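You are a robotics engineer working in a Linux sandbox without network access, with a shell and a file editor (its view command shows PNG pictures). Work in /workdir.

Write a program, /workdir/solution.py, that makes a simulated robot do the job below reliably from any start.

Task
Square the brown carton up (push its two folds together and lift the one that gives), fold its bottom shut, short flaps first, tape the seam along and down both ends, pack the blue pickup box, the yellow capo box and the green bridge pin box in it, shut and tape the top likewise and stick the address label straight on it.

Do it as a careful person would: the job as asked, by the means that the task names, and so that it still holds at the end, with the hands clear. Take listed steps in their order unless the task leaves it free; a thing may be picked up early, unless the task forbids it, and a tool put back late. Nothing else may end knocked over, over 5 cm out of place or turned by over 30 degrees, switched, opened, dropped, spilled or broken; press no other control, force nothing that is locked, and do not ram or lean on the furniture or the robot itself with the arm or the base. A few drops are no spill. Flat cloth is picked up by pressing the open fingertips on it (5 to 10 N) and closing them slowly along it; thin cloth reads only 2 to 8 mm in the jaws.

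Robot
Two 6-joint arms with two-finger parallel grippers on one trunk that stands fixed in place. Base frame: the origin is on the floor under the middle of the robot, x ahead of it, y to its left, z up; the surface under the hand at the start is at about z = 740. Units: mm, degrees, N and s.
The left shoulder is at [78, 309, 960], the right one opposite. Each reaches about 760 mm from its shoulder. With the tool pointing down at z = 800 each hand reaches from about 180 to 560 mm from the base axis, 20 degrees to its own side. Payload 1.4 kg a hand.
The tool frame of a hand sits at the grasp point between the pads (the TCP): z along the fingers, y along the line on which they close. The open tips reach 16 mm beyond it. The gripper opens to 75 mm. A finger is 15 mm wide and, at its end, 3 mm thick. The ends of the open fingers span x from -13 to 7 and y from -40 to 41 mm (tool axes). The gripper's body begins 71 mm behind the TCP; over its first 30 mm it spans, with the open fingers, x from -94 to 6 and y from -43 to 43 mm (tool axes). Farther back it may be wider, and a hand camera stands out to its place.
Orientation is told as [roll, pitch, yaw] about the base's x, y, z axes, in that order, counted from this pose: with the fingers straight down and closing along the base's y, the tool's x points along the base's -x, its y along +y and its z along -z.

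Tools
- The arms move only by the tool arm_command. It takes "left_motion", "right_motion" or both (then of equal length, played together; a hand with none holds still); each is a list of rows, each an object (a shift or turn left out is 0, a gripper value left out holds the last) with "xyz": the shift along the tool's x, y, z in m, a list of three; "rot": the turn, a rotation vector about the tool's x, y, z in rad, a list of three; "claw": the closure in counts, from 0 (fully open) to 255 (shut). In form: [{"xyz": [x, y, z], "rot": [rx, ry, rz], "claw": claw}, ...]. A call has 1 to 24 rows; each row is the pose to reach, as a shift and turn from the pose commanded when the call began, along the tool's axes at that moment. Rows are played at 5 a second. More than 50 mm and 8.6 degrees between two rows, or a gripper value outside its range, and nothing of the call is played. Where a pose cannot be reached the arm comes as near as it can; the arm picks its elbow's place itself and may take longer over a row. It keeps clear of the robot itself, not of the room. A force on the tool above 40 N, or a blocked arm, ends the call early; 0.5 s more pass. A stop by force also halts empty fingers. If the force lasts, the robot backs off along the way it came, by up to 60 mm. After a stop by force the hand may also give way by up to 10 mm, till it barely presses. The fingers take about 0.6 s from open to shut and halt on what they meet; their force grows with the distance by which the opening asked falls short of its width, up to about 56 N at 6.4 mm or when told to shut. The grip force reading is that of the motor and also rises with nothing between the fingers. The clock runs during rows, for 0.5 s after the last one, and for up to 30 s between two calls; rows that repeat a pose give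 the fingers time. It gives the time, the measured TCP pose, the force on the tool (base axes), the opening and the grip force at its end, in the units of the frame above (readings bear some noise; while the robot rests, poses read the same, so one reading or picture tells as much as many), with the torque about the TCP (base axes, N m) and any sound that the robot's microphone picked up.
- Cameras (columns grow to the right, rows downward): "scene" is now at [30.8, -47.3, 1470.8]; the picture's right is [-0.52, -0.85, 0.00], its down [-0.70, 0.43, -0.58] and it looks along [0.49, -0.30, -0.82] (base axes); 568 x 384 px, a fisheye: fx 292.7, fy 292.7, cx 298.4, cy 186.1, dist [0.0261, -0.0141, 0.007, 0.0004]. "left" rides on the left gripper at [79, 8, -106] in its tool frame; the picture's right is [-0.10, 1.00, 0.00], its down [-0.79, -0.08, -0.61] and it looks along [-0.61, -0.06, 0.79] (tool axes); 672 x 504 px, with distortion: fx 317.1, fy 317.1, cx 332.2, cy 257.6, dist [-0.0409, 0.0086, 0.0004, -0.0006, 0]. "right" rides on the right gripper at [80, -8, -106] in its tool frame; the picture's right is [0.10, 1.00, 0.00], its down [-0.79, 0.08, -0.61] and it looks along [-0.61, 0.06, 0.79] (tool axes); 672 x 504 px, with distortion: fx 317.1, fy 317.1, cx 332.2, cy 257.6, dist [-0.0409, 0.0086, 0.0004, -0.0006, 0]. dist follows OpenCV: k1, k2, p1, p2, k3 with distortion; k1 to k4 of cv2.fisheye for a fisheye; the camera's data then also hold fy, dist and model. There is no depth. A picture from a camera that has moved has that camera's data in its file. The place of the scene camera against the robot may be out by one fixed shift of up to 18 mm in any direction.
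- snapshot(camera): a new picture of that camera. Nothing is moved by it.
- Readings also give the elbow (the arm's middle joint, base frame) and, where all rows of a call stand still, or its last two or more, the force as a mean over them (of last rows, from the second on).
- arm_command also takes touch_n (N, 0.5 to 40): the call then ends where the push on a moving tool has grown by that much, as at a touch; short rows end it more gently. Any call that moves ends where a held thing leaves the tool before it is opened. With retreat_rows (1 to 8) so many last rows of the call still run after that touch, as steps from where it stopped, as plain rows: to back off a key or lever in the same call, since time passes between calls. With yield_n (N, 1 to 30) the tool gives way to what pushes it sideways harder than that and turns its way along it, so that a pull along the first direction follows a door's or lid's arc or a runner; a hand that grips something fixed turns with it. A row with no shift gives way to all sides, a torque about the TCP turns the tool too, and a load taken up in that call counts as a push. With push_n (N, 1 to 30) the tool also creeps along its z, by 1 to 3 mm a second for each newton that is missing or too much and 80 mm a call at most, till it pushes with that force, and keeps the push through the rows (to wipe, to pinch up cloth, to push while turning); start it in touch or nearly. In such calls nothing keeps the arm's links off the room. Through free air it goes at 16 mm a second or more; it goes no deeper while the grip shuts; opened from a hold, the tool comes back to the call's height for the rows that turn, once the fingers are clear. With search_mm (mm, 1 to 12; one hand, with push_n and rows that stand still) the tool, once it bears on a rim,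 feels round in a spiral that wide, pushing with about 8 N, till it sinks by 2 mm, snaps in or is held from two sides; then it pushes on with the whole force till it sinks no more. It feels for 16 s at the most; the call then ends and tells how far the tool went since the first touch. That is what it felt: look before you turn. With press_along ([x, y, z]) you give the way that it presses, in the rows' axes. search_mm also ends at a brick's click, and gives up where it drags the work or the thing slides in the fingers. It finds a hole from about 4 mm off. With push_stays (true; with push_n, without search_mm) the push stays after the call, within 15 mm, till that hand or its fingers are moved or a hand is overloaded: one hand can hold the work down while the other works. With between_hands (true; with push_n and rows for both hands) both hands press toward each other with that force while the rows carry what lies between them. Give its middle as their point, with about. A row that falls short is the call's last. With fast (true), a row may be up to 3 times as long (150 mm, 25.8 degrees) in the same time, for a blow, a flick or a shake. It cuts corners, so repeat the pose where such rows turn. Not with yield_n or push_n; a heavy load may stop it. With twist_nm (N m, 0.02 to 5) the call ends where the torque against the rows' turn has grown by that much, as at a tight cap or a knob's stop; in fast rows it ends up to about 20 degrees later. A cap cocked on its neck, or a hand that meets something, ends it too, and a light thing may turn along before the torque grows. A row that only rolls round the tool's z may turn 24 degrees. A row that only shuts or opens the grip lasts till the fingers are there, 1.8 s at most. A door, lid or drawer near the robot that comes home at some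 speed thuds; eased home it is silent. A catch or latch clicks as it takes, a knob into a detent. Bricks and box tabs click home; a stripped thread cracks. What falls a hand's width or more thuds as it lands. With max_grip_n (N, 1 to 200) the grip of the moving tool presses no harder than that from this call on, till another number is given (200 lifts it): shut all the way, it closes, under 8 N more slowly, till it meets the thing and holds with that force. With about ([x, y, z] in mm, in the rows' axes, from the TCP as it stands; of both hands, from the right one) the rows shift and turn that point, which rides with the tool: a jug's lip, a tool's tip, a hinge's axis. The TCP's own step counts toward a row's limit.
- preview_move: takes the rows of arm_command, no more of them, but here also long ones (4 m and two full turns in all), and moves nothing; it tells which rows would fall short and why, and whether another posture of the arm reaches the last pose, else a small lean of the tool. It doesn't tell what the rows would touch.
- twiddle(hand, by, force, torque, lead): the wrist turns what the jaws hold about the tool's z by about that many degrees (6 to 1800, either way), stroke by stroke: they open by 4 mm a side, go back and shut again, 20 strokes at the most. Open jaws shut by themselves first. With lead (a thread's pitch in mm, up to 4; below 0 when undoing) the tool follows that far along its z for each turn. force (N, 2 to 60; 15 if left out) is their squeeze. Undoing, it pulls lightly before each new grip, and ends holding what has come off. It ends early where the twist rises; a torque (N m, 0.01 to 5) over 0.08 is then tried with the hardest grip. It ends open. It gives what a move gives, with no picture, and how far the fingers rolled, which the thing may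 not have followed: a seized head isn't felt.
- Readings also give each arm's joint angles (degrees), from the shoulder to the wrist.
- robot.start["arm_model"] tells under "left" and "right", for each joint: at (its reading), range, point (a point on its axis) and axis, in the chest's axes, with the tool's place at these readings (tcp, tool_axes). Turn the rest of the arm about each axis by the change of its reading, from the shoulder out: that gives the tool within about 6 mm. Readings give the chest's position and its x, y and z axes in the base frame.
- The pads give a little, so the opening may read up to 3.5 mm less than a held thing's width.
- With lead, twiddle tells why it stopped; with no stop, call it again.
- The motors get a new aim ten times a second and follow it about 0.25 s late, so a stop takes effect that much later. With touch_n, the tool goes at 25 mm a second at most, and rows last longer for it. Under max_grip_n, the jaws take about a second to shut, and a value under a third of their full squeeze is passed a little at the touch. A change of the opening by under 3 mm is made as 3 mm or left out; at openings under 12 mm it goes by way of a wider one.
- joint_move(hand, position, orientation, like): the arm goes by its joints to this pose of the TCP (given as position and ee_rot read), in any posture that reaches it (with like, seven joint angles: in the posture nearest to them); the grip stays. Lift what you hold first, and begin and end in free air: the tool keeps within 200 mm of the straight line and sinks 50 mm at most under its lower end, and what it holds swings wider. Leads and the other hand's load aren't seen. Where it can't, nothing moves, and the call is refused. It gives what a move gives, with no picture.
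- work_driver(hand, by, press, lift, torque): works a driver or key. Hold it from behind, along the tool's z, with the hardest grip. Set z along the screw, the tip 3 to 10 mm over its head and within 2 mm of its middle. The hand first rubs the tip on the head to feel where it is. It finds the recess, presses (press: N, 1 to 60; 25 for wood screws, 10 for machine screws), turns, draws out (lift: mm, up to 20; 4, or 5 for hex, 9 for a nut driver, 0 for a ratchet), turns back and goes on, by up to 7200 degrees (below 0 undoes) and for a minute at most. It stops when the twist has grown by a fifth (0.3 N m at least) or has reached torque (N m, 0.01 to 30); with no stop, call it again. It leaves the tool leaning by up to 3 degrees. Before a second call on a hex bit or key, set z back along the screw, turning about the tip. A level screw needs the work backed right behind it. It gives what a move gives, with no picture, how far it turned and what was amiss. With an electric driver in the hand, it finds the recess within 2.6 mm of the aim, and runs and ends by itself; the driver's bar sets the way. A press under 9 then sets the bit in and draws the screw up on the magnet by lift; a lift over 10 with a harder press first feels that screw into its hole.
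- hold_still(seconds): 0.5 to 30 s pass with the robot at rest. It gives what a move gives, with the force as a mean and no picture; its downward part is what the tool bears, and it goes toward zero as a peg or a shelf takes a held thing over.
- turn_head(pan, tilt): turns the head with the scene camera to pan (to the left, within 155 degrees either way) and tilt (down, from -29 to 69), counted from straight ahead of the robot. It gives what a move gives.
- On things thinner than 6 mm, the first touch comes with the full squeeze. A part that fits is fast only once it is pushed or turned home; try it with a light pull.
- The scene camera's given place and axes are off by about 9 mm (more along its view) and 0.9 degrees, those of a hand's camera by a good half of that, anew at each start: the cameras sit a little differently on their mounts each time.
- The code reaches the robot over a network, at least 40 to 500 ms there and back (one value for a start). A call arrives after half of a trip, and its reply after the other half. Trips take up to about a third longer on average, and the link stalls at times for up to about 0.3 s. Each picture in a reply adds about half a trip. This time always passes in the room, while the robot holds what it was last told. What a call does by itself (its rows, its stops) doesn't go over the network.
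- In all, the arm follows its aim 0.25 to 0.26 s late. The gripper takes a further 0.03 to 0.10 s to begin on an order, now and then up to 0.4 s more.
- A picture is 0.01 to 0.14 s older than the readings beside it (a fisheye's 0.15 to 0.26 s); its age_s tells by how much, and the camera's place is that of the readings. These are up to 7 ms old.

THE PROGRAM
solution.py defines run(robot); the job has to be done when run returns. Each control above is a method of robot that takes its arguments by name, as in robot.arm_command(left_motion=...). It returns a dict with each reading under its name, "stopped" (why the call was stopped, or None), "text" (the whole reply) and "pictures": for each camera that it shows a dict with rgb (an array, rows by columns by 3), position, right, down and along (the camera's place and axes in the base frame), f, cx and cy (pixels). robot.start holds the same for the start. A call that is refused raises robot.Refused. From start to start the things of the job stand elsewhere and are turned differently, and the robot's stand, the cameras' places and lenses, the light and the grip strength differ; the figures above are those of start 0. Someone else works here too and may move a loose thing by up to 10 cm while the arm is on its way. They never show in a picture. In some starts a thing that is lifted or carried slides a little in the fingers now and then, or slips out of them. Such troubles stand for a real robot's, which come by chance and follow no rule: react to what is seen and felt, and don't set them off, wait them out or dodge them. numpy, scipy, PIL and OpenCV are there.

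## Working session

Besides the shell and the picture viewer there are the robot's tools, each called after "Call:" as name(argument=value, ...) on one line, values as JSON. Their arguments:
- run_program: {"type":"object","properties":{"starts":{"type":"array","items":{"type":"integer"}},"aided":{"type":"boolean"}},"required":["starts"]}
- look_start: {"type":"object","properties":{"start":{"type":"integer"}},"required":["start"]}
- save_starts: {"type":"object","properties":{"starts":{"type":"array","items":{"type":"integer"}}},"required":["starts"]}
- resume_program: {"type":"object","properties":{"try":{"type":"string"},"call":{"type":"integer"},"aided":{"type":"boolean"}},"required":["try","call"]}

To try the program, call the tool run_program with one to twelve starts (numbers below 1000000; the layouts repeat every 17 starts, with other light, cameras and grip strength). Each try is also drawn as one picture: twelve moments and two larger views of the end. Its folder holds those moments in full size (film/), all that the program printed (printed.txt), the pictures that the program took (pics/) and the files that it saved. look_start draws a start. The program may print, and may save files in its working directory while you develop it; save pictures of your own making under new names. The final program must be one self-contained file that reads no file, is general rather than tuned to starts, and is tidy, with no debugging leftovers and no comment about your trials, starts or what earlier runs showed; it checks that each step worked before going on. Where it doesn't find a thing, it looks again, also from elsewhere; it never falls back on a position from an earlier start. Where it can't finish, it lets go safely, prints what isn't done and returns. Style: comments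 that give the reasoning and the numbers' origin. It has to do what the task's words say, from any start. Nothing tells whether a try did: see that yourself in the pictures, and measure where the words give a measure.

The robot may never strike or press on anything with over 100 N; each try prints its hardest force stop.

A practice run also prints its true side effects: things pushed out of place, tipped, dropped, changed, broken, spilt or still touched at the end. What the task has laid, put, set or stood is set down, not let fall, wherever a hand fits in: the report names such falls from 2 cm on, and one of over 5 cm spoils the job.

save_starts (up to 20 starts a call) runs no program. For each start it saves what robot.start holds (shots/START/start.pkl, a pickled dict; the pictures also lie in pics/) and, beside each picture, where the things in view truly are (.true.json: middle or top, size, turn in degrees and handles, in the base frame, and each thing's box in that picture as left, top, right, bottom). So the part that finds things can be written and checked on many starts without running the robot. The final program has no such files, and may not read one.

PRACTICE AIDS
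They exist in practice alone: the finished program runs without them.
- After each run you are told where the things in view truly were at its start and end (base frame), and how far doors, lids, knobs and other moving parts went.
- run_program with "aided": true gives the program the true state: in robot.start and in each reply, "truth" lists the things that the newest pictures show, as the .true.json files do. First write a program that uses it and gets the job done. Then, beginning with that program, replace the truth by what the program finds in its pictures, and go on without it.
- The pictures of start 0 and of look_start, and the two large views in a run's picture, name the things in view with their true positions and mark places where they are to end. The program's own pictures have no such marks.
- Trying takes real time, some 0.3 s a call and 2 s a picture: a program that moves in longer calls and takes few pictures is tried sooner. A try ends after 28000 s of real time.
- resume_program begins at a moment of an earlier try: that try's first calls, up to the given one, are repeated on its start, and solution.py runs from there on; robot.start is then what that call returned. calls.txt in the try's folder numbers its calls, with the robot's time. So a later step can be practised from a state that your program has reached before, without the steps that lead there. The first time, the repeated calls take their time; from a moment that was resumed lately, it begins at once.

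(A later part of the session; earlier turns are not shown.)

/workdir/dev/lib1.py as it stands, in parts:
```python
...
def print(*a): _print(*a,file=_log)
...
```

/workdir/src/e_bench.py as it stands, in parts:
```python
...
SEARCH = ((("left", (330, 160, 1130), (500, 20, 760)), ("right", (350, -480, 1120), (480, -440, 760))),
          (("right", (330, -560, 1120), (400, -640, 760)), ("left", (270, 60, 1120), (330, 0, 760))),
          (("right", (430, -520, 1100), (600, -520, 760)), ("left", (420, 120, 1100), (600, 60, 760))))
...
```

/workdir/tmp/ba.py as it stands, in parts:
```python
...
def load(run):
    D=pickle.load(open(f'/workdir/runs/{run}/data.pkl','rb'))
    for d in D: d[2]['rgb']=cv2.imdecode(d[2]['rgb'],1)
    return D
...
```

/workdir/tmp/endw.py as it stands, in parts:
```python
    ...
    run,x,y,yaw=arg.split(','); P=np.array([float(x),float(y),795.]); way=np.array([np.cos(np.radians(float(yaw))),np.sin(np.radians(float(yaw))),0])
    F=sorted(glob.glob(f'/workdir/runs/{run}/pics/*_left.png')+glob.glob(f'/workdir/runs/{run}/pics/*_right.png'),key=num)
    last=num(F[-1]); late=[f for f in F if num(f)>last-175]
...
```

View /workdir/tmp/endv.png

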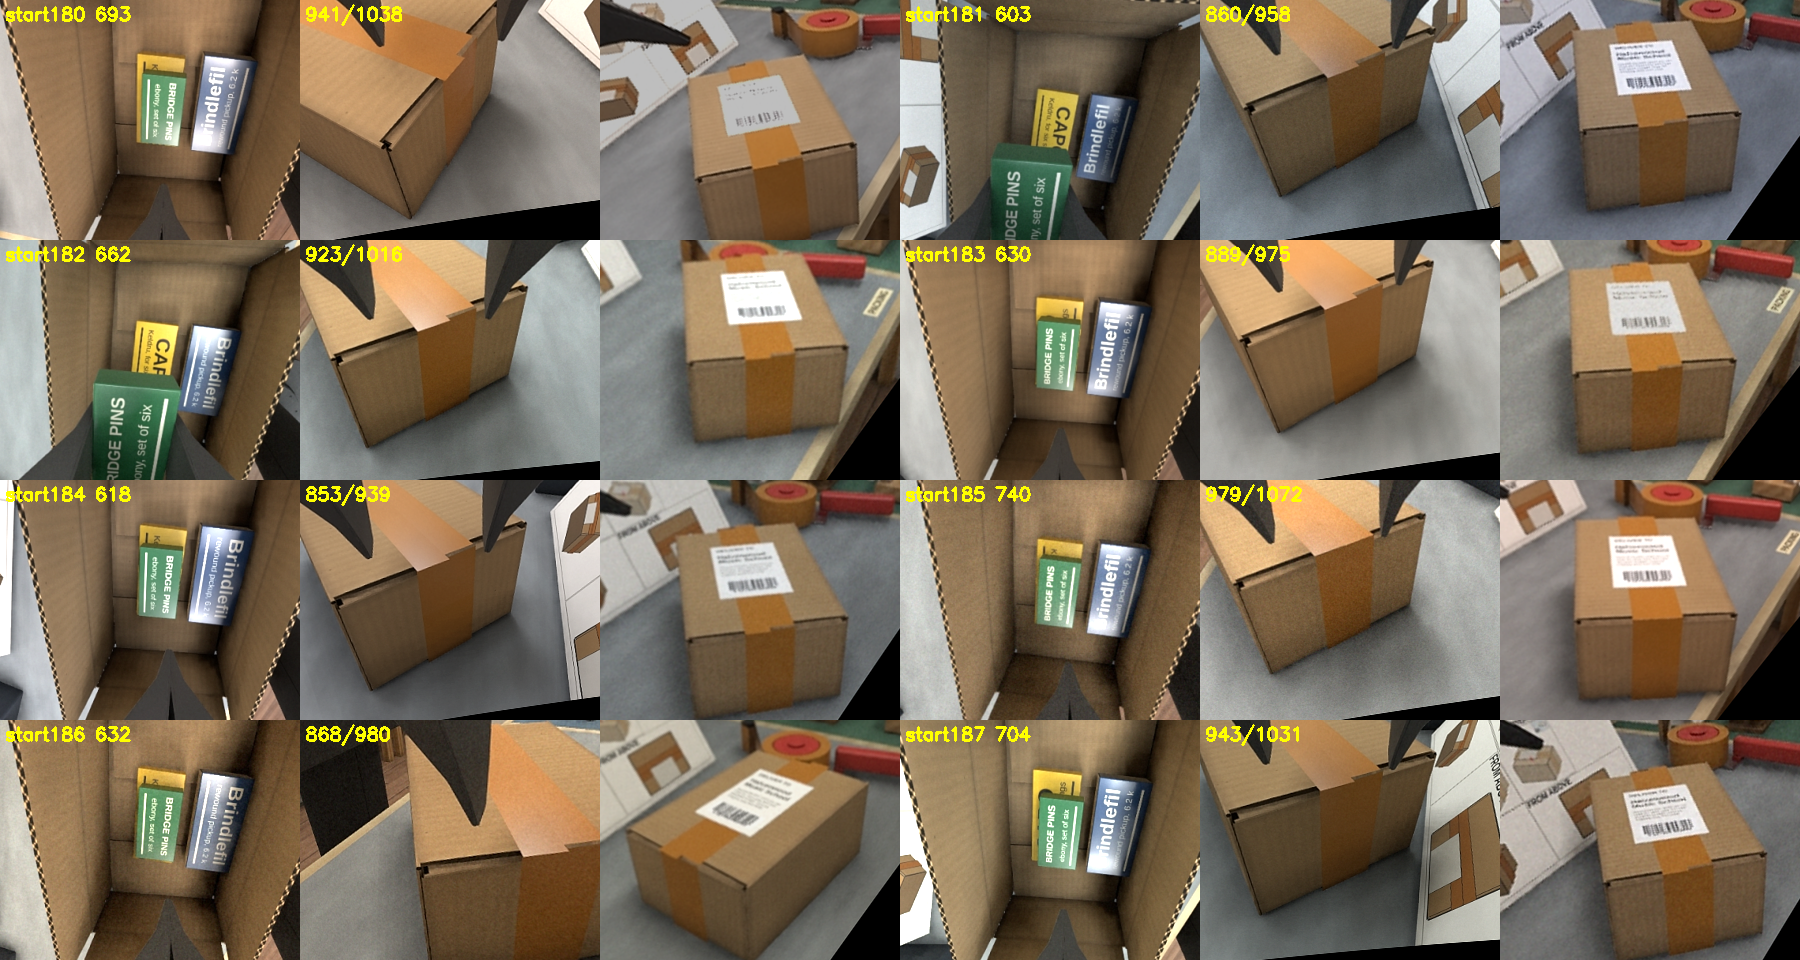

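Call:
run_program(starts=[188,189,190,191,192,193,195,196], aided=false)

```text
start 188: the program ran to its end; ended at 1741 s after 970 calls; force stops 0; side effects: none; picture: runs/122_start188/film.png
truly, at the start (base frame, mm): blue pickup box middle [223.0, 50.0, 758.0], turned -92.0 degrees; brown carton inside top [325.0, -210.0, 818.0], turned -93.0 degrees; yellow capo box middle [308.0, 50.0, 754.0], turned -89.0 degrees; green bridge pin box middle [411.0, 80.0, 753.0], turned -6.0 degrees; address label middle [528.0, 50.0, 815.0], turned -90.0 degrees; new potentiometer middle [313.0, 367.0, 758.0], turned -90.0 degrees; chrome dome knob middle [260.0, 360.0, 749.0], turned -90.0 degrees; brown carton back wall middle [361.0, -362.0, 751.0], turned to 178.0 degrees (shut 90.0, open 0.0); knurled brass nut middle [206.0, 350.0, 756.0], turned -90.0 degrees; bare single coil middle [372.0, 345.0, 749.0], turned -90.0 degrees; brown carton back top flap middle [450.0, -367.0, 751.0], turned to 0.0 degrees (shut 90.0, open 0.0); new potentiometer middle [313.0, 299.0, 758.0], turned -90.0 degrees; chrome dome knob middle [260.0, 300.0, 749.0], turned -90.0 degrees; brown carton left wall middle [372.0, -177.0, 748.0], turned to 2.0 degrees (shut 90.0, open 0.0); brown carton back bottom flap middle [272.0, -357.0, 751.0], turned to 0.0 degrees (shut 90.0, open 0.0); brown carton front top flap middle [458.0, -218.0, 742.0], turned to 0.0 degrees (shut 90.0, open 0.0)
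truly, at the end (base frame, mm): brown carton middle [473.0, -176.0, 792.0], turned -54.0 degrees; address label middle [414.0, -220.0, 845.0], turned -144.0 degrees; brown carton back top flap middle [383.0, -248.0, 843.0], turned to 90.0 degrees (shut 90.0, open 0.0); brown carton back wall middle [352.0, -270.0, 792.0], turned to 92.1 degrees (shut 90.0, open 0.0); brown carton right top flap middle [454.0, -284.0, 839.0], turned to 89.9 degrees (shut 90.0, open 0.0); brown carton left top flap middle [371.0, -163.0, 838.0], turned to 91.9 degrees (shut 90.0, open 0.0); brown carton front top flap middle [442.0, -199.0, 843.0], turned to 90.2 degrees (shut 90.0, open 0.0); brown carton right wall middle [478.0, -314.0, 792.0], turned to 87.9 degrees (shut 90.0, open 0.0); brown carton back bottom flap middle [383.0, -248.0, 742.0], turned to 90.0 degrees (shut 90.0, open 0.0); brown carton left wall middle [347.0, -132.0, 792.0], turned to 87.9 degrees (shut 90.0, open 0.0); new potentiometer middle [313.0, 231.0, 758.0], turned -90.0 degrees; chrome dome knob middle [260.0, 240.0, 749.0], turned -90.0 degrees; red tape gun middle [357.0, -560.0, 769.0], turned 2.0 degrees; cream coil cover middle [372.0, 230.0, 749.0], turned -90.0 degrees; knurled brass nut middle [206.0, 250.0, 756.0], turned -90.0 degrees; cream coil cover middle [430.0, 230.0, 749.0], turned -90.0 degrees
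truly, parts that move: brown carton back wall turns from 90 (shut) to 0 (open) degrees: 178 at the start, 45 to 178 on the way, 92.1 at the end; brown carton back top flap turns from 90 (shut) to 0 (open) degrees: 0 at the start, 0 to 90.4 on the way, 90 at the end; brown carton left wall turns from 90 (shut) to 0 (open) degrees: 2 at the start, 2 to 135 on the way, 87.9 at the end; brown carton back bottom flap turns from 90 (shut) to 0 (open) degrees: 0 at the start, -13.6 to 90.3 on the way, 90 at the end; brown carton front top flap turns from 90 (shut) to 0 (open) degrees: 0 at the start, -9.5 to 90.4 on the way, 90.2 at the end; brown carton left bottom flap turns from 90 (shut) to 0 (open) degrees: 0 at the start, 0 to 166.3 on the way, 89.7 at the end; brown carton left top flap turns from 90 (shut) to 0 (open) degrees: 0 at the start, 0 to 166.2 on the way, 91.9 at the end; brown carton front bottom flap turns from 90 (shut) to 0 (open) degrees: 0 at the start, -3.1 to 90.4 on the way, 89.9 at the end
the yellow capo box is not where it was; letting go and looking again
The carton is packed, taped and labelled.

start 189: the program ran to its end; ended at 1724 s after 1002 calls; force stops 0; side effects: none; picture: runs/122_start189/film.png
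truly, at the start (base frame, mm): brown carton middle [414.0, -90.0, 742.0], turned -88.0 degrees; blue pickup box middle [367.0, 196.0, 758.0], turned -94.0 degrees; brown carton inside top [370.0, -91.0, 818.0], turned -88.0 degrees; yellow capo box middle [480.0, 97.0, 754.0], turned -87.0 degrees; green bridge pin box middle [575.0, 79.0, 753.0], turned -49.0 degrees; address label middle [700.0, 173.0, 815.0], turned -105.0 degrees; brown carton left bottom flap middle [328.0, -57.0, 748.0], turned to 0.0 degrees (shut 90.0, open 0.0); brown carton front bottom flap middle [325.0, -92.0, 742.0], turned to 0.0 degrees (shut 90.0, open 0.0); brown carton left wall middle [413.0, -55.0, 748.0], turned to 2.0 degrees (shut 90.0, open 0.0); brown carton back bottom flap middle [329.0, -242.0, 751.0], turned to 0.0 degrees (shut 90.0, open 0.0); brown carton back wall middle [418.0, -240.0, 751.0], turned to 178.0 degrees (shut 90.0, open 0.0); brown carton left top flap middle [498.0, -52.0, 748.0], turned to 0.0 degrees (shut 90.0, open 0.0); brown carton front top flap middle [503.0, -87.0, 742.0], turned to 0.0 degrees (shut 90.0, open 0.0); knurled brass nut middle [356.0, 350.0, 756.0], turned -90.0 degrees; brown carton back top flap middle [507.0, -237.0, 751.0], turned to 0.0 degrees (shut 90.0, open 0.0); chrome dome knob middle [410.0, 340.0, 749.0], turned -90.0 degrees
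truly, at the end (base frame, mm): brown carton middle [485.0, -159.0, 792.0], turned -53.0 degrees; address label middle [424.0, -212.0, 845.0], turned -144.0 degrees; brown carton back top flap middle [396.0, -232.0, 843.0], turned to 90.1 degrees (shut 90.0, open 0.0); brown carton back wall middle [365.0, -255.0, 792.0], turned to 91.8 degrees (shut 90.0, open 0.0); brown carton right top flap middle [469.0, -267.0, 839.0], turned to 89.9 degrees (shut 90.0, open 0.0); brown carton left top flap middle [382.0, -148.0, 836.0], turned to 94.1 degrees (shut 90.0, open 0.0); brown carton front top flap middle [455.0, -182.0, 843.0], turned to 90.2 degrees (shut 90.0, open 0.0); brown carton right wall middle [493.0, -297.0, 792.0], turned to 88.2 degrees (shut 90.0, open 0.0); brown carton back bottom flap middle [396.0, -232.0, 742.0], turned to 90.0 degrees (shut 90.0, open 0.0); brown carton left wall middle [358.0, -118.0, 792.0], turned to 88.2 degrees (shut 90.0, open 0.0); red tape gun middle [508.0, -411.0, 769.0], turned -2.0 degrees; knurled brass nut middle [356.0, 350.0, 756.0], turned -90.0 degrees; bass side tuner middle [381.0, -650.0, 766.0], turned -90.0 degrees; chrome dome knob middle [410.0, 340.0, 749.0], turned -90.0 degrees; new potentiometer middle [463.0, 331.0, 758.0], turned -90.0 degrees; knurled brass nut middle [356.0, 400.0, 756.0], turned -90.0 degrees
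truly, parts that move: brown carton left bottom flap turns from 90 (shut) to 0 (open) degrees: 0 at the start, 0 to 165.4 on the way, 89.7 at the end; brown carton front bottom flap turns from 90 (shut) to 0 (open) degrees: 0 at the start, -3.2 to 90.4 on the way, 89.9 at the end; brown carton left wall turns from 90 (shut) to 0 (open) degrees: 2 at the start, 2 to 135 on the way, 88.2 at the end; brown carton back bottom flap turns from 90 (shut) to 0 (open) degrees: 0 at the start, -14.5 to 90.3 on the way, 90 at the end; brown carton back wall turns from 90 (shut) to 0 (open) degrees: 178 at the start, 45 to 178 on the way, 91.8 at the end; brown carton left top flap turns from 90 (shut) to 0 (open) degrees: 0 at the start, 0 to 166.8 on the way, 94.1 at the end; brown carton front top flap turns from 90 (shut) to 0 (open) degrees: 0 at the start, -9.8 to 90.4 on the way, 90.2 at the end; brown carton back top flap turns from 90 (shut) to 0 (open) degrees: 0 at the start, -0.2 to 90.4 on the way, 90.1 at the end
the yellow capo box is not where it was; letting go and looking again
The carton is packed, taped and labelled.

start 190: the program ran to its end; ended at 1643 s after 956 calls; force stops 0; side effects: none; picture: runs/122_start190/film.png
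truly, at the start (base frame, mm): brown carton middle [345.0, -100.0, 742.0], turned -76.0 degrees; blue pickup box middle [238.0, 213.0, 758.0], turned -95.0 degrees; brown carton inside top [302.0, -110.0, 818.0], turned -76.0 degrees; yellow capo box middle [369.0, 104.0, 754.0], turned -88.0 degrees; green bridge pin box middle [474.0, 131.0, 753.0], turned 139.0 degrees; address label middle [580.0, 146.0, 815.0], turned -96.0 degrees; brown carton left bottom flap middle [254.0, -86.0, 748.0], turned to 0.0 degrees (shut 90.0, open 0.0); brown carton front bottom flap middle [259.0, -121.0, 742.0], turned to 0.0 degrees (shut 90.0, open 0.0); brown carton left wall middle [337.0, -65.0, 748.0], turned to 2.0 degrees (shut 90.0, open 0.0); knurled brass nut middle [206.0, 450.0, 756.0], turned -90.0 degrees; chrome dome knob middle [260.0, 460.0, 749.0], turned -90.0 degrees; new potentiometer middle [313.0, 467.0, 758.0], turned -90.0 degrees; knurled brass nut middle [206.0, 400.0, 756.0], turned -90.0 degrees; chrome dome knob middle [260.0, 400.0, 749.0], turned -90.0 degrees; new potentiometer middle [313.0, 399.0, 758.0], turned -90.0 degrees; nut rail middle [206.0, 400.0, 747.0], turned -90.0 degrees
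truly, at the end (base frame, mm): brown carton middle [481.0, -175.0, 792.0], turned -55.0 degrees; address label middle [422.0, -219.0, 845.0], turned -145.0 degrees; brown carton back top flap middle [388.0, -244.0, 843.0], turned to 90.1 degrees (shut 90.0, open 0.0); brown carton back wall middle [357.0, -266.0, 792.0], turned to 90.8 degrees (shut 90.0, open 0.0); brown carton right top flap middle [461.0, -281.0, 839.0], turned to 89.8 degrees (shut 90.0, open 0.0); brown carton left top flap middle [377.0, -160.0, 838.0], turned to 91.5 degrees (shut 90.0, open 0.0); red tape gun middle [343.0, -466.0, 769.0], turned 4.0 degrees; brown carton front top flap middle [450.0, -197.0, 843.0], turned to 90.1 degrees (shut 90.0, open 0.0); brown carton right wall middle [484.0, -312.0, 792.0], turned to 89.2 degrees (shut 90.0, open 0.0); brown carton left wall middle [354.0, -129.0, 792.0], turned to 89.2 degrees (shut 90.0, open 0.0); new potentiometer middle [313.0, 331.0, 758.0], turned -90.0 degrees; chrome dome knob middle [260.0, 340.0, 749.0], turned -90.0 degrees; treble side tuner middle [305.0, -650.0, 766.0], turned -90.0 degrees; bass side tuner middle [231.0, -650.0, 766.0], turned -90.0 degrees; cream coil cover middle [372.0, 330.0, 749.0], turned -90.0 degrees; knurled brass nut middle [206.0, 350.0, 756.0], turned -90.0 degrees
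truly, parts that move: brown carton left bottom flap turns from 90 (shut) to 0 (open) degrees: 0 at the start, 0 to 165.1 on the way, 89.7 at the end; brown carton front bottom flap turns from 90 (shut) to 0 (open) degrees: 0 at the start, -2.6 to 90.3 on the way, 89.9 at the end; brown carton left wall turns from 90 (shut) to 0 (open) degrees: 2 at the start, 2 to 135 on the way, 89.2 at the end; brown carton left top flap turns from 90 (shut) to 0 (open) degrees: 0 at the start, 0 to 166.4 on the way, 91.5 at the end; brown carton front top flap turns from 90 (shut) to 0 (open) degrees: 0 at the start, -9.8 to 90.3 on the way, 90.1 at the end; brown carton back bottom flap turns from 90 (shut) to 0 (open) degrees: 0 at the start, -13.2 to 90.3 on the way, 90 at the end; brown carton back wall turns from 90 (shut) to 0 (open) degrees: 178 at the start, 45 to 178 on the way, 90.8 at the end; brown carton right bottom flap turns from 90 (shut) to 0 (open) degrees: -0 at the start, -0 to 164.1 on the way, 89.7 at the end
The carton is packed, taped and labelled.

start 191: the program ran to its end; ended at 1863 s after 958 calls; force stops 0; side effects: none; picture: runs/122_start191/film.png
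truly, at the start (base frame, mm): brown carton middle [376.0, -22.0, 742.0], turned -88.0 degrees; blue pickup box middle [379.0, 268.0, 758.0], turned -40.0 degrees; brown carton inside top [332.0, -23.0, 818.0], turned -88.0 degrees; yellow capo box middle [353.0, 152.0, 754.0], turned -171.0 degrees; green bridge pin box middle [542.0, 133.0, 753.0], turned -126.0 degrees; address label middle [647.0, 232.0, 815.0], turned -104.0 degrees; brown carton back bottom flap middle [292.0, -174.0, 751.0], turned to 0.0 degrees (shut 90.0, open 0.0); brown carton back wall middle [381.0, -172.0, 751.0], turned to 178.0 degrees (shut 90.0, open 0.0); brown carton front bottom flap middle [288.0, -25.0, 742.0], turned to 0.0 degrees (shut 90.0, open 0.0); brown carton left bottom flap middle [291.0, 11.0, 748.0], turned to 0.0 degrees (shut 90.0, open 0.0); brown carton left wall middle [375.0, 13.0, 748.0], turned to 2.0 degrees (shut 90.0, open 0.0); brown carton back top flap middle [469.0, -169.0, 751.0], turned to 0.0 degrees (shut 90.0, open 0.0); brown carton front top flap middle [465.0, -20.0, 742.0], turned to 0.0 degrees (shut 90.0, open 0.0); brown carton left top flap middle [460.0, 15.0, 748.0], turned to 0.0 degrees (shut 90.0, open 0.0); chrome dome knob middle [360.0, 390.0, 749.0], turned -90.0 degrees; knurled brass nut middle [306.0, 400.0, 756.0], turned -90.0 degrees
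truly, at the end (base frame, mm): brown carton middle [494.0, -163.0, 792.0], turned -54.0 degrees; address label middle [434.0, -211.0, 845.0], turned -143.0 degrees; brown carton back top flap middle [405.0, -236.0, 843.0], turned to 90.1 degrees (shut 90.0, open 0.0); brown carton back wall middle [374.0, -259.0, 792.0], turned to 92.6 degrees (shut 90.0, open 0.0); brown carton right top flap middle [477.0, -271.0, 838.0], turned to 92.3 degrees (shut 90.0, open 0.0); brown carton left top flap middle [392.0, -150.0, 837.0], turned to 93.0 degrees (shut 90.0, open 0.0); brown carton front top flap middle [463.0, -185.0, 843.0], turned to 90.2 degrees (shut 90.0, open 0.0); brown carton right wall middle [500.0, -301.0, 792.0], turned to 87.4 degrees (shut 90.0, open 0.0); brown carton back bottom flap middle [405.0, -236.0, 742.0], turned to 90.0 degrees (shut 90.0, open 0.0); brown carton left wall middle [368.0, -121.0, 792.0], turned to 87.4 degrees (shut 90.0, open 0.0); bass side tuner middle [331.0, -600.0, 766.0], turned -90.0 degrees; treble side tuner middle [405.0, -600.0, 766.0], turned -90.0 degrees; bass side tuner middle [331.0, -655.0, 766.0], turned -90.0 degrees; treble side tuner middle [405.0, -655.0, 766.0], turned -90.0 degrees; red tape gun middle [566.0, -436.0, 769.0], turned -12.0 degrees; knurled brass nut middle [306.0, 400.0, 756.0], turned -90.0 degrees
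truly, parts that move: brown carton back bottom flap turns from 90 (shut) to 0 (open) degrees: 0 at the start, -14.5 to 90.3 on the way, 90 at the end; brown carton back wall turns from 90 (shut) to 0 (open) degrees: 178 at the start, 45 to 178 on the way, 92.6 at the end; brown carton front bottom flap turns from 90 (shut) to 0 (open) degrees: 0 at the start, -2.3 to 90.4 on the way, 89.9 at the end; brown carton left bottom flap turns from 90 (shut) to 0 (open) degrees: 0 at the start, 0 to 163.2 on the way, 89.7 at the end; brown carton left wall turns from 90 (shut) to 0 (open) degrees: 2 at the start, 2 to 135 on the way, 87.4 at the end; brown carton back top flap turns from 90 (shut) to 0 (open) degrees: 0 at the start, -0.2 to 90.4 on the way, 90.1 at the end; brown carton front top flap turns from 90 (shut) to 0 (open) degrees: 0 at the start, -9.6 to 90.4 on the way, 90.2 at the end; brown carton left top flap turns from 90 (shut) to 0 (open) degrees: 0 at the start, 0 to 166.4 on the way, 93 at the end
the green bridge pin box is not where it was; letting go and looking again
The carton is packed, taped and labelled.

start 192: the program ran to its end; ended at 1709 s after 992 calls; force stops 0; side effects: none; picture: runs/122_start192/film.png
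truly, at the start (base frame, mm): brown carton middle [351.0, -13.0, 742.0], turned -79.0 degrees; blue pickup box middle [277.0, 197.0, 758.0], turned -77.0 degrees; brown carton inside top [307.0, -22.0, 818.0], turned -79.0 degrees; yellow capo box middle [381.0, 208.0, 754.0], turned -127.0 degrees; green bridge pin box middle [529.0, 238.0, 753.0], turned 121.0 degrees; address label middle [626.0, 160.0, 815.0], turned -79.0 degrees; new potentiometer middle [363.0, 331.0, 758.0], turned -90.0 degrees; cream coil cover middle [422.0, 330.0, 749.0], turned -90.0 degrees; chrome dome knob middle [310.0, 340.0, 749.0], turned -90.0 degrees; knurled brass nut middle [256.0, 350.0, 756.0], turned -90.0 degrees; brown carton left bottom flap middle [261.0, 5.0, 748.0], turned to 0.0 degrees (shut 90.0, open 0.0); brown carton front bottom flap middle [264.0, -30.0, 742.0], turned to 0.0 degrees (shut 90.0, open 0.0); cream coil cover middle [480.0, 330.0, 749.0], turned -90.0 degrees; new potentiometer middle [363.0, 399.0, 758.0], turned -90.0 degrees; brown carton left wall middle [345.0, 21.0, 748.0], turned to 2.0 degrees (shut 90.0, open 0.0); chrome dome knob middle [310.0, 400.0, 749.0], turned -90.0 degrees
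truly, at the end (base frame, mm): brown carton middle [490.0, -158.0, 792.0], turned -54.0 degrees; address label middle [428.0, -209.0, 845.0], turned -145.0 degrees; brown carton back top flap middle [400.0, -232.0, 843.0], turned to 90.1 degrees (shut 90.0, open 0.0); brown carton back wall middle [370.0, -255.0, 792.0], turned to 92.6 degrees (shut 90.0, open 0.0); brown carton right top flap middle [472.0, -267.0, 839.0], turned to 89.8 degrees (shut 90.0, open 0.0); brown carton left top flap middle [387.0, -146.0, 838.0], turned to 91.8 degrees (shut 90.0, open 0.0); brown carton front top flap middle [459.0, -181.0, 843.0], turned to 90.1 degrees (shut 90.0, open 0.0); brown carton right wall middle [496.0, -297.0, 792.0], turned to 87.4 degrees (shut 90.0, open 0.0); brown carton back bottom flap middle [400.0, -232.0, 742.0], turned to 90.0 degrees (shut 90.0, open 0.0); brown carton left wall middle [363.0, -116.0, 792.0], turned to 87.4 degrees (shut 90.0, open 0.0); red tape gun middle [496.0, -488.0, 769.0], turned -1.0 degrees; chrome dome knob middle [310.0, 340.0, 749.0], turned -90.0 degrees; knurled brass nut middle [256.0, 350.0, 756.0], turned -90.0 degrees; new potentiometer middle [363.0, 331.0, 758.0], turned -90.0 degrees; bass side tuner middle [282.0, -650.0, 766.0], turned -90.0 degrees; treble side tuner middle [355.0, -650.0, 766.0], turned -90.0 degrees
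truly, parts that move: brown carton left bottom flap turns from 90 (shut) to 0 (open) degrees: 0 at the start, 0 to 166.1 on the way, 89.7 at the end; brown carton front bottom flap turns from 90 (shut) to 0 (open) degrees: 0 at the start, -1.9 to 90.4 on the way, 89.9 at the end; brown carton left wall turns from 90 (shut) to 0 (open) degrees: 2 at the start, 2 to 135 on the way, 87.4 at the end; brown carton left top flap turns from 90 (shut) to 0 (open) degrees: 0 at the start, 0 to 166.6 on the way, 91.8 at the end; brown carton front top flap turns from 90 (shut) to 0 (open) degrees: 0 at the start, -10.2 to 90.3 on the way, 90.1 at the end; brown carton back wall turns from 90 (shut) to 0 (open) degrees: 178 at the start, 45 to 178 on the way, 92.6 at the end; brown carton back bottom flap turns from 90 (shut) to 0 (open) degrees: 0 at the start, -13.8 to 90.3 on the way, 90 at the end; brown carton back top flap turns from 90 (shut) to 0 (open) degrees: 0 at the start, -0.9 to 90.3 on the way, 90.1 at the end
an arm fell short; letting go and looking again
The carton is packed, taped and labelled.

start 193: the program ran to its end; ended at 1734 s after 946 calls; force stops 0; side effects: none; picture: runs/122_start193/film.png
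truly, at the start (base frame, mm): blue pickup box middle [381.0, 182.0, 758.0], turned 156.0 degrees; brown carton inside top [457.0, -102.0, 818.0], turned -91.0 degrees; yellow capo box middle [551.0, 184.0, 754.0], turned -86.0 degrees; green bridge pin box middle [416.0, 75.0, 753.0], turned -168.0 degrees; address label middle [628.0, 100.0, 815.0], turned -90.0 degrees; brown carton back bottom flap middle [410.0, -251.0, 751.0], turned to 0.0 degrees (shut 90.0, open 0.0); knurled brass nut middle [306.0, 400.0, 756.0], turned -90.0 degrees; brown carton front bottom flap middle [412.0, -101.0, 742.0], turned to 0.0 degrees (shut 90.0, open 0.0); chrome dome knob middle [360.0, 410.0, 749.0], turned -90.0 degrees; brown carton left bottom flap middle [417.0, -66.0, 748.0], turned to 0.0 degrees (shut 90.0, open 0.0); new potentiometer middle [413.0, 417.0, 758.0], turned -90.0 degrees; brown carton back wall middle [499.0, -253.0, 751.0], turned to 178.0 degrees (shut 90.0, open 0.0); knurled brass nut middle [306.0, 350.0, 756.0], turned -90.0 degrees; chrome dome knob middle [360.0, 350.0, 749.0], turned -90.0 degrees; nut rail middle [306.0, 350.0, 747.0], turned -90.0 degrees; brown carton left wall middle [502.0, -68.0, 748.0], turned to 2.0 degrees (shut 90.0, open 0.0)
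truly, at the end (base frame, mm): brown carton middle [496.0, -163.0, 792.0], turned -53.0 degrees; address label middle [431.0, -208.0, 845.0], turned -143.0 degrees; brown carton back top flap middle [401.0, -229.0, 843.0], turned to 90.1 degrees (shut 90.0, open 0.0); brown carton back wall middle [370.0, -252.0, 792.0], turned to 88.7 degrees (shut 90.0, open 0.0); brown carton right top flap middle [478.0, -266.0, 839.0], turned to 89.9 degrees (shut 90.0, open 0.0); brown carton left top flap middle [388.0, -149.0, 838.0], turned to 92.0 degrees (shut 90.0, open 0.0); brown carton front top flap middle [465.0, -186.0, 843.0], turned to 90.2 degrees (shut 90.0, open 0.0); brown carton right wall middle [500.0, -297.0, 792.0], turned to 91.3 degrees (shut 90.0, open 0.0); brown carton back bottom flap middle [401.0, -229.0, 742.0], turned to 90.0 degrees (shut 90.0, open 0.0); brown carton left wall middle [366.0, -118.0, 792.0], turned to 91.3 degrees (shut 90.0, open 0.0); knurled brass nut middle [306.0, 300.0, 756.0], turned -90.0 degrees; red tape gun middle [456.0, -514.0, 769.0], turned 2.0 degrees; chrome dome knob middle [360.0, 290.0, 749.0], turned -90.0 degrees; new potentiometer middle [413.0, 281.0, 758.0], turned -90.0 degrees; knurled brass nut middle [306.0, 350.0, 756.0], turned -90.0 degrees; nut rail middle [306.0, 350.0, 747.0], turned -90.0 degrees
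truly, parts that move: brown carton back bottom flap turns from 90 (shut) to 0 (open) degrees: 0 at the start, -14.7 to 90.3 on the way, 90 at the end; brown carton front bottom flap turns from 90 (shut) to 0 (open) degrees: 0 at the start, -2.8 to 90.4 on the way, 89.9 at the end; brown carton left bottom flap turns from 90 (shut) to 0 (open) degrees: 0 at the start, 0 to 168.1 on the way, 89.7 at the end; brown carton back wall turns from 90 (shut) to 0 (open) degrees: 178 at the start, 45 to 178 on the way, 88.7 at the end; brown carton left wall turns from 90 (shut) to 0 (open) degrees: 2 at the start, 2 to 135 on the way, 91.3 at the end; brown carton left top flap turns from 90 (shut) to 0 (open) degrees: 0 at the start, 0 to 165.5 on the way, 92 at the end; brown carton front top flap turns from 90 (shut) to 0 (open) degrees: 0 at the start, -8.5 to 90.4 on the way, 90.2 at the end; brown carton right bottom flap turns from 90 (shut) to 0 (open) degrees: -0 at the start, -0 to 166.6 on the way, 89.7 at the end
stopped in row 4 (left hand): the held thing left the tool; the commanded pose is now the measured one; letting go and looking again
The carton is packed, taped and labelled.

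start 195: the program ran to its end; ended at 1753 s after 1005 calls; force stops 0; side effects: none; picture: runs/122_start195/film.png
truly, at the start (base frame, mm): blue pickup box middle [277.0, -5.0, 758.0], turned -31.0 degrees; brown carton inside top [279.0, -251.0, 818.0], turned -78.0 degrees; yellow capo box middle [439.0, 60.0, 754.0], turned 36.0 degrees; green bridge pin box middle [404.0, -56.0, 753.0], turned -5.0 degrees; address label middle [569.0, 25.0, 815.0], turned -92.0 degrees; new potentiometer middle [313.0, 317.0, 758.0], turned -90.0 degrees; chrome dome knob middle [260.0, 310.0, 749.0], turned -90.0 degrees; bare single coil middle [372.0, 295.0, 749.0], turned -90.0 degrees; knurled brass nut middle [206.0, 300.0, 756.0], turned -90.0 degrees; new potentiometer middle [313.0, 249.0, 758.0], turned -90.0 degrees; chrome dome knob middle [260.0, 250.0, 749.0], turned -90.0 degrees; bare single coil middle [430.0, 295.0, 749.0], turned -90.0 degrees; knurled brass nut middle [206.0, 250.0, 756.0], turned -90.0 degrees; nut rail middle [206.0, 250.0, 747.0], turned -90.0 degrees; brown carton back wall middle [353.0, -389.0, 751.0], turned to 178.0 degrees (shut 90.0, open 0.0); brown carton back bottom flap middle [266.0, -407.0, 751.0], turned to 0.0 degrees (shut 90.0, open 0.0)
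truly, at the end (base frame, mm): brown carton middle [470.0, -262.0, 792.0], turned -66.0 degrees; address label middle [396.0, -289.0, 845.0], turned -157.0 degrees; brown carton back top flap middle [363.0, -307.0, 843.0], turned to 90.2 degrees (shut 90.0, open 0.0); brown carton right top flap middle [429.0, -360.0, 839.0], turned to 89.8 degrees (shut 90.0, open 0.0); brown carton back wall middle [328.0, -323.0, 792.0], turned to 89.6 degrees (shut 90.0, open 0.0); brown carton left top flap middle [369.0, -225.0, 838.0], turned to 91.4 degrees (shut 90.0, open 0.0); brown carton front top flap middle [435.0, -277.0, 843.0], turned to 90.1 degrees (shut 90.0, open 0.0); brown carton right wall middle [444.0, -395.0, 792.0], turned to 90.4 degrees (shut 90.0, open 0.0); brown carton left wall middle [354.0, -190.0, 792.0], turned to 90.4 degrees (shut 90.0, open 0.0); new potentiometer middle [313.0, 181.0, 758.0], turned -90.0 degrees; chrome dome knob middle [260.0, 190.0, 749.0], turned -90.0 degrees; cream coil cover middle [372.0, 180.0, 749.0], turned -90.0 degrees; knurled brass nut middle [206.0, 200.0, 756.0], turned -90.0 degrees; new potentiometer middle [313.0, 249.0, 758.0], turned -90.0 degrees; chrome dome knob middle [260.0, 250.0, 749.0], turned -90.0 degrees; cream coil cover middle [430.0, 180.0, 749.0], turned -90.0 degrees
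truly, parts that move: brown carton back wall turns from 90 (shut) to 0 (open) degrees: 178 at the start, 45 to 178 on the way, 89.6 at the end; brown carton back bottom flap turns from 90 (shut) to 0 (open) degrees: 0 at the start, -12.6 to 90.3 on the way, 90 at the end; brown carton front bottom flap turns from 90 (shut) to 0 (open) degrees: 0 at the start, -1.5 to 90.3 on the way, 90 at the end; brown carton left bottom flap turns from 90 (shut) to 0 (open) degrees: 0 at the start, 0 to 166.2 on the way, 89.7 at the end; brown carton left top flap turns from 90 (shut) to 0 (open) degrees: 0 at the start, 0 to 165.6 on the way, 91.4 at the end; brown carton left wall turns from 90 (shut) to 0 (open) degrees: 2 at the start, 2 to 135 on the way, 90.4 at the end; brown carton front top flap turns from 90 (shut) to 0 (open) degrees: 0 at the start, -9.7 to 90.4 on the way, 90.1 at the end; brown carton back top flap turns from 90 (shut) to 0 (open) degrees: 0 at the start, 0 to 90.4 on the way, 90.2 at the end
the green bridge pin box is not where it was; letting go and looking again
The carton is packed, taped and labelled.

start 196: the program ran to its end; ended at 2015 s after 996 calls; force stops 0; side effects: none; picture: runs/122_start196/film.png
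truly, at the start (base frame, mm): brown carton middle [299.0, -197.0, 742.0], turned -92.0 degrees; blue pickup box middle [211.0, -10.0, 758.0], turned 137.0 degrees; brown carton inside top [254.0, -196.0, 818.0], turned -92.0 degrees; yellow capo box middle [297.0, 115.0, 754.0], turned -56.0 degrees; green bridge pin box middle [393.0, 60.0, 753.0], turned -94.0 degrees; address label middle [541.0, 80.0, 815.0], turned -86.0 degrees; brown carton back wall middle [294.0, -347.0, 751.0], turned to 178.0 degrees (shut 90.0, open 0.0); brown carton left wall middle [300.0, -162.0, 748.0], turned to 2.0 degrees (shut 90.0, open 0.0); brown carton front top flap middle [388.0, -199.0, 742.0], turned to 0.0 degrees (shut 90.0, open 0.0); brown carton back top flap middle [383.0, -349.0, 751.0], turned to 0.0 degrees (shut 90.0, open 0.0); brown carton front bottom flap middle [210.0, -194.0, 742.0], turned to 0.0 degrees (shut 90.0, open 0.0); brown carton left top flap middle [385.0, -164.0, 748.0], turned to 0.0 degrees (shut 90.0, open 0.0); brown carton back bottom flap middle [206.0, -344.0, 751.0], turned to 0.0 degrees (shut 90.0, open 0.0); brown carton left bottom flap middle [215.0, -159.0, 748.0], turned to 0.0 degrees (shut 90.0, open 0.0); new potentiometer middle [313.0, 231.0, 758.0], turned -90.0 degrees; chrome dome knob middle [260.0, 240.0, 749.0], turned -90.0 degrees
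truly, at the end (base frame, mm): brown carton middle [461.0, -196.0, 792.0], turned -61.0 degrees; address label middle [398.0, -237.0, 845.0], turned -152.0 degrees; brown carton back top flap middle [364.0, -258.0, 843.0], turned to 90.1 degrees (shut 90.0, open 0.0); brown carton right top flap middle [430.0, -301.0, 839.0], turned to 89.9 degrees (shut 90.0, open 0.0); brown carton back wall middle [330.0, -276.0, 792.0], turned to 92.6 degrees (shut 90.0, open 0.0); brown carton front top flap middle [428.0, -214.0, 843.0], turned to 90.2 degrees (shut 90.0, open 0.0); brown carton left top flap middle [361.0, -171.0, 837.0], turned to 93.2 degrees (shut 90.0, open 0.0); brown carton right wall middle [450.0, -334.0, 792.0], turned to 87.4 degrees (shut 90.0, open 0.0); brown carton left wall middle [341.0, -139.0, 792.0], turned to 87.4 degrees (shut 90.0, open 0.0); new potentiometer middle [313.0, 231.0, 758.0], turned -90.0 degrees; chrome dome knob middle [260.0, 240.0, 749.0], turned -90.0 degrees; cream coil cover middle [372.0, 230.0, 749.0], turned -90.0 degrees; knurled brass nut middle [206.0, 250.0, 756.0], turned -90.0 degrees; cream coil cover middle [430.0, 230.0, 749.0], turned -90.0 degrees; red tape gun middle [396.0, -583.0, 769.0], turned 6.0 degrees; new potentiometer middle [313.0, 299.0, 758.0], turned -90.0 degrees
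truly, parts that move: brown carton back wall turns from 90 (shut) to 0 (open) degrees: 178 at the start, 45 to 178 on the way, 92.6 at the end; brown carton left wall turns from 90 (shut) to 0 (open) degrees: 2 at the start, 2 to 135 on the way, 87.4 at the end; brown carton front top flap turns from 90 (shut) to 0 (open) degrees: 0 at the start, -9.7 to 90.4 on the way, 90.2 at the end; brown carton back top flap turns from 90 (shut) to 0 (open) degrees: 0 at the start, -1.2 to 90.3 on the way, 90.1 at the end; brown carton front bottom flap turns from 90 (shut) to 0 (open) degrees: 0 at the start, -2.7 to 90.3 on the way, 89.9 at the end; brown carton left top flap turns from 90 (shut) to 0 (open) degrees: 0 at the start, -1.5 to 166.5 on the way, 93.2 at the end; brown carton back bottom flap turns from 90 (shut) to 0 (open) degrees: 0 at the start, -13.5 to 90.3 on the way, 90 at the end; brown carton left bottom flap turns from 90 (shut) to 0 (open) degrees: 0 at the start, 0 to 163.6 on the way, 89.7 at the end
stopped in row 4 (right hand): the held thing left the tool; the commanded pose is now the measured one; letting go and looking again
The carton is packed, taped and labelled.
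```

```bash
cd /workdir && export OMP_NUM_THREADS=1 OPENBLAS_NUM_THREADS=1 && python3 tmp/endw.py tmp/endv.png 122_start188,412,-223,-54 122_start189,425,-207,-53 122_start190,419,-220,-55 122_start191,434,-211,-54 122_start192,430,-206,-54 122_start193,433,-208,-53 122_start195,399,-292,-66 122_start196,396,-236,-61
```

```text
(no output)
```

View /workdir/tmp/endv.png

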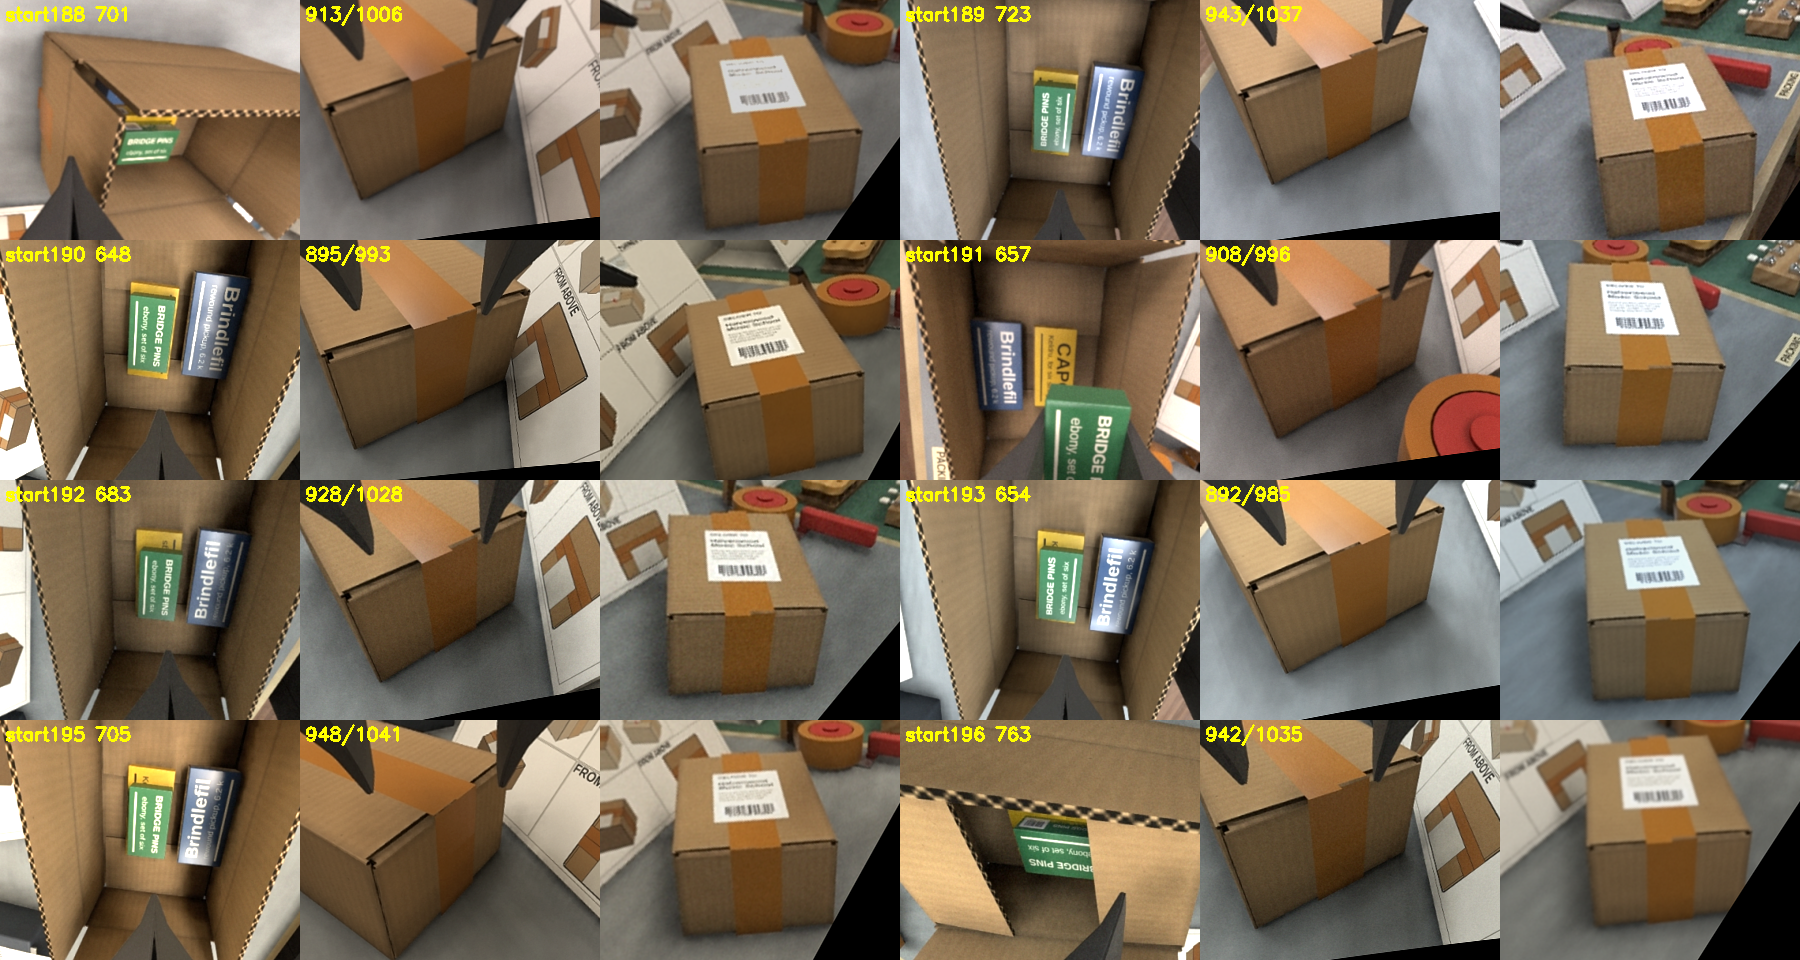

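```bash
cd /workdir && cut -d' ' -f4- runs/121_start185/calls.txt | sort | uniq -c | sort -rn | head; cat runs/121_start185/printed.txt | cut -c1-150; cat runs/121_start185/pics/$(ls runs/121_start185/pics | grep json | head -200 | tail -1) | head -c 600; ls runs/122_start193/film runs/122_start196/film | tr '\n' ' '
```

```text
    764 arm_command
    266 snapshot
      6 joint_move
      1 turn_head
stopped in row 4 (right hand): the held thing left the tool; the commanded pose is now the measured one; letting go and looking again
stopped in row 7 (left hand): the held thing left the tool; the commanded pose is now the measured one; letting go and looking again
stopped in row 6 (right hand): the held thing left the tool; the commanded pose is now the measured one; letting go and looking again
The carton is packed, taped and labelled.
{"position": [263.8, -17.5, 936.4], "right": [-0.1294, 0.9911, 0.0293], "down": [0.8351, 0.093, 0.5423], "along": [0.5347, 0.0946, -0.8397], "f": 317.1, "cx": 332.2, "cy": 257.6, "fy": 317.1, "dist": [-0.0409, 0.0086, 0.0004, -0.0006, 0], "model": "radial", "age_s": 0.028}runs/122_start193/film: 00_0s.png 01_229s.png 02_665s.png 03_905s.png 04_982s.png 05_1114s.png 06_1229s.png 07_1301s.png 08_1355s.png 09_1514s.png 10_1708s.png 11_1734s.png  runs/122_start196/film: 00_0s.png 01_441s.png 02_905s.png 03_1086s.png 04_1217s.png 05_1339s.png 06_1475s.png 07_1576s.png 08_1788s.png 09_1871s.png 10_1986s.png 11_2015s.png 
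```

```bash
cd /workdir && grep -n "def watch" -A48 src/e_bench.py | cut -c1-170
```

```text
246:    def watch(self, thoroughly=False):
247-        """Steps back and looks at the station from three sides; if that won't do, from more."""
248-        self.travel({arm: lookout(arm) for arm in self.out_first()}, exact=False)
249-        self.body.pin_down()
250-        views = self.glance(*self.body.arms)
251-        if thoroughly or "carton" in self.update(views) or not (self.gun and self.label and len({*self.boxes, *self.packed}) == len(BOXES)):
252-            for looks in SEARCH:
253-                for name, eye, target in looks:
254-                    arm = getattr(self, name)
255-                    views += self.look_from(arm, [np.add(eye, [back, 0, 0]) for back in (0, -50, -100)], target)
256-                    self.travel({arm: lookout(arm)}, exact=False)
257-                missing = self.update(views)
258-                if not missing:
259-                    break
260-            if "carton" in missing or not self.gun:
261-                raise Trouble(f"the {' and the '.join(missing)} can't be seen")
262-        DEV.watched(self, 'watch')  #dev
263-        return views
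264-
265-    def recheck_carton(self, views, strict=True):
266-        """Corrects the carton's place by pictures from close by."""
267-        hand = self.right.pose
268-        carried = gun_blocks(Pose(hand.p + hand.R @ self.held.p, hand.R @ self.held.R)) if self.held else []
269-        carton, share = fit_carton(views, self.carton, self.taped, self.things() + carried, 6)
270-        shift = np.linalg.norm(carton.middle - self.carton.middle)
271-        DEV.note('recheck', round(share, 2), carton.middle - self.carton.middle)  #dev
272-        if share > SURE - 0.1 and shift < 22:
273-            self.carton = carton
274-        elif strict:
275-            raise Trouble("the carton is not where it was")
276-        DEV.watched(self, 'close')  #dev
277-
278-    def spot(self, carton, ys, yaws, hardship=lambda carton: 0, without=()):
279-        """A free place for the standing carton, near to where the arms work best.
280-
281-        ys and yaws give that place at 350, 410 and 470 mm from the robot.
282-        """
283-        things, places = self.things(["leaflet", *without]), []
284-        for x, shift, twist in itertools.product(range(345, 500, 12), range(-45, 61, 15), (0, -4, 4, -8, 8)):
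285-            y, yaw = (np.interp(x, (350, 410, 470), values) for values in (ys, yaws))
286-            places.append((abs(x - 415) / 150 + max(0, 362 - x) / 20 + abs(shift) / 70 + abs(twist) / 20, x, y + shift, yaw + twist))
287-        best = (np.inf, None)
288-        for cost, *place in sorted(places):
289-            if cost < best[0]:
290-                there = carton.placed(*place)
291-                cost += sum(max(0, 1.5 - off_place(there, bad) / 25) for bad in self.dead_ends)
292-                cost += max(0, self.front - 5 - min(there.wall(side).skin()[:, 0].min() for side in there.SIDES)) / 12
293-            if cost < best[0]:
294-                cost += max(0, 14 - room_between(there.blocks(), [self.leaflet])) / 5 + max(0, 40 - room_between(there.blocks(), things)) / 35
```

```bash
cd /workdir && export OMP_NUM_THREADS=1 && grep -n "^SEARCH" -A6 src/e_bench.py | cut -c1-170 && cat > tmp/slips.py <<'E'
# slips.py out run... : for each thorough look (after a broken-off step): the last hand picture before, and the scene then
import sys,glob,json,re,cv2,numpy as np
src=open('/workdir/src/e_bench.py').read()
ns={}; m=re.search(r'^SEARCH = (.*?\]\])\n',src,re.S|re.M) or re.search(r'^SEARCH = (.*?)\n\n',src,re.S|re.M); S=eval(m.group(1))
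name,eye,target=S[0][0]
num=lambda f:int(re.search(r'/(\d+)_\w+\.\w+',f).group(1))
rows=[]
for run in sys.argv[2:]:
    P=sorted(glob.glob(f'/workdir/runs/{run}/pics/*.png'),key=num)
    for i,f in enumerate(P):
        if f.endswith(name+'.png') and num(f)>90:
            d=json.load(open(f[:-4]+'.json')); p=np.array(d['position'])
            if min(np.linalg.norm(p-np.add(eye,[b,0,0])) for b in (0,-50,-100))<30 and i>3 and {x.split('_')[-1] for x in P[i-3:i]}=={'scene.png','left.png','right.png'}:
                sc=[x for x in P[i-3:i] if 'scene' in x][0]; before=[x for x in P[:i-3] if 'scene' not in x][-1]
                a=cv2.resize(cv2.imread(before),(320,240),interpolation=cv2.INTER_AREA); b=cv2.resize(cv2.imread(sc)[60:260,140:460],(384,240),interpolation=cv2.INTER_CUBIC)
                row=np.hstack([a,b]).copy(); cv2.putText(row,f'{run[4:]} {num(before)} -> {num(sc)}',(5,20),0,0.6,(0,255,255),2); rows.append(row)
while len(rows)%2: rows.append(rows[0]*0)
cv2.imwrite(sys.argv[1],np.vstack([np.hstack(rows[i:i+2]) for i in range(0,len(rows),2)])); print(len(rows))
E
python3 tmp/slips.py tmp/slips.png 121_start185 122_start193 122_start196 121_start180 121_start187 122_start192
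```

```text
7:SEARCH = ((("left", (330, 160, 1130), (500, 20, 760)), ("right", (350, -480, 1120), (480, -440, 760))),
8-          (("right", (330, -560, 1120), (400, -640, 760)), ("left", (270, 60, 1120), (330, 0, 760))),
9-          (("right", (430, -520, 1100), (600, -520, 760)), ("left", (420, 120, 1100), (600, 60, 760))))
10-
11-
12-def stowed(arm):
13-    """A pose beside the trunk, from which the arm hides nothing of the table."""
8
```

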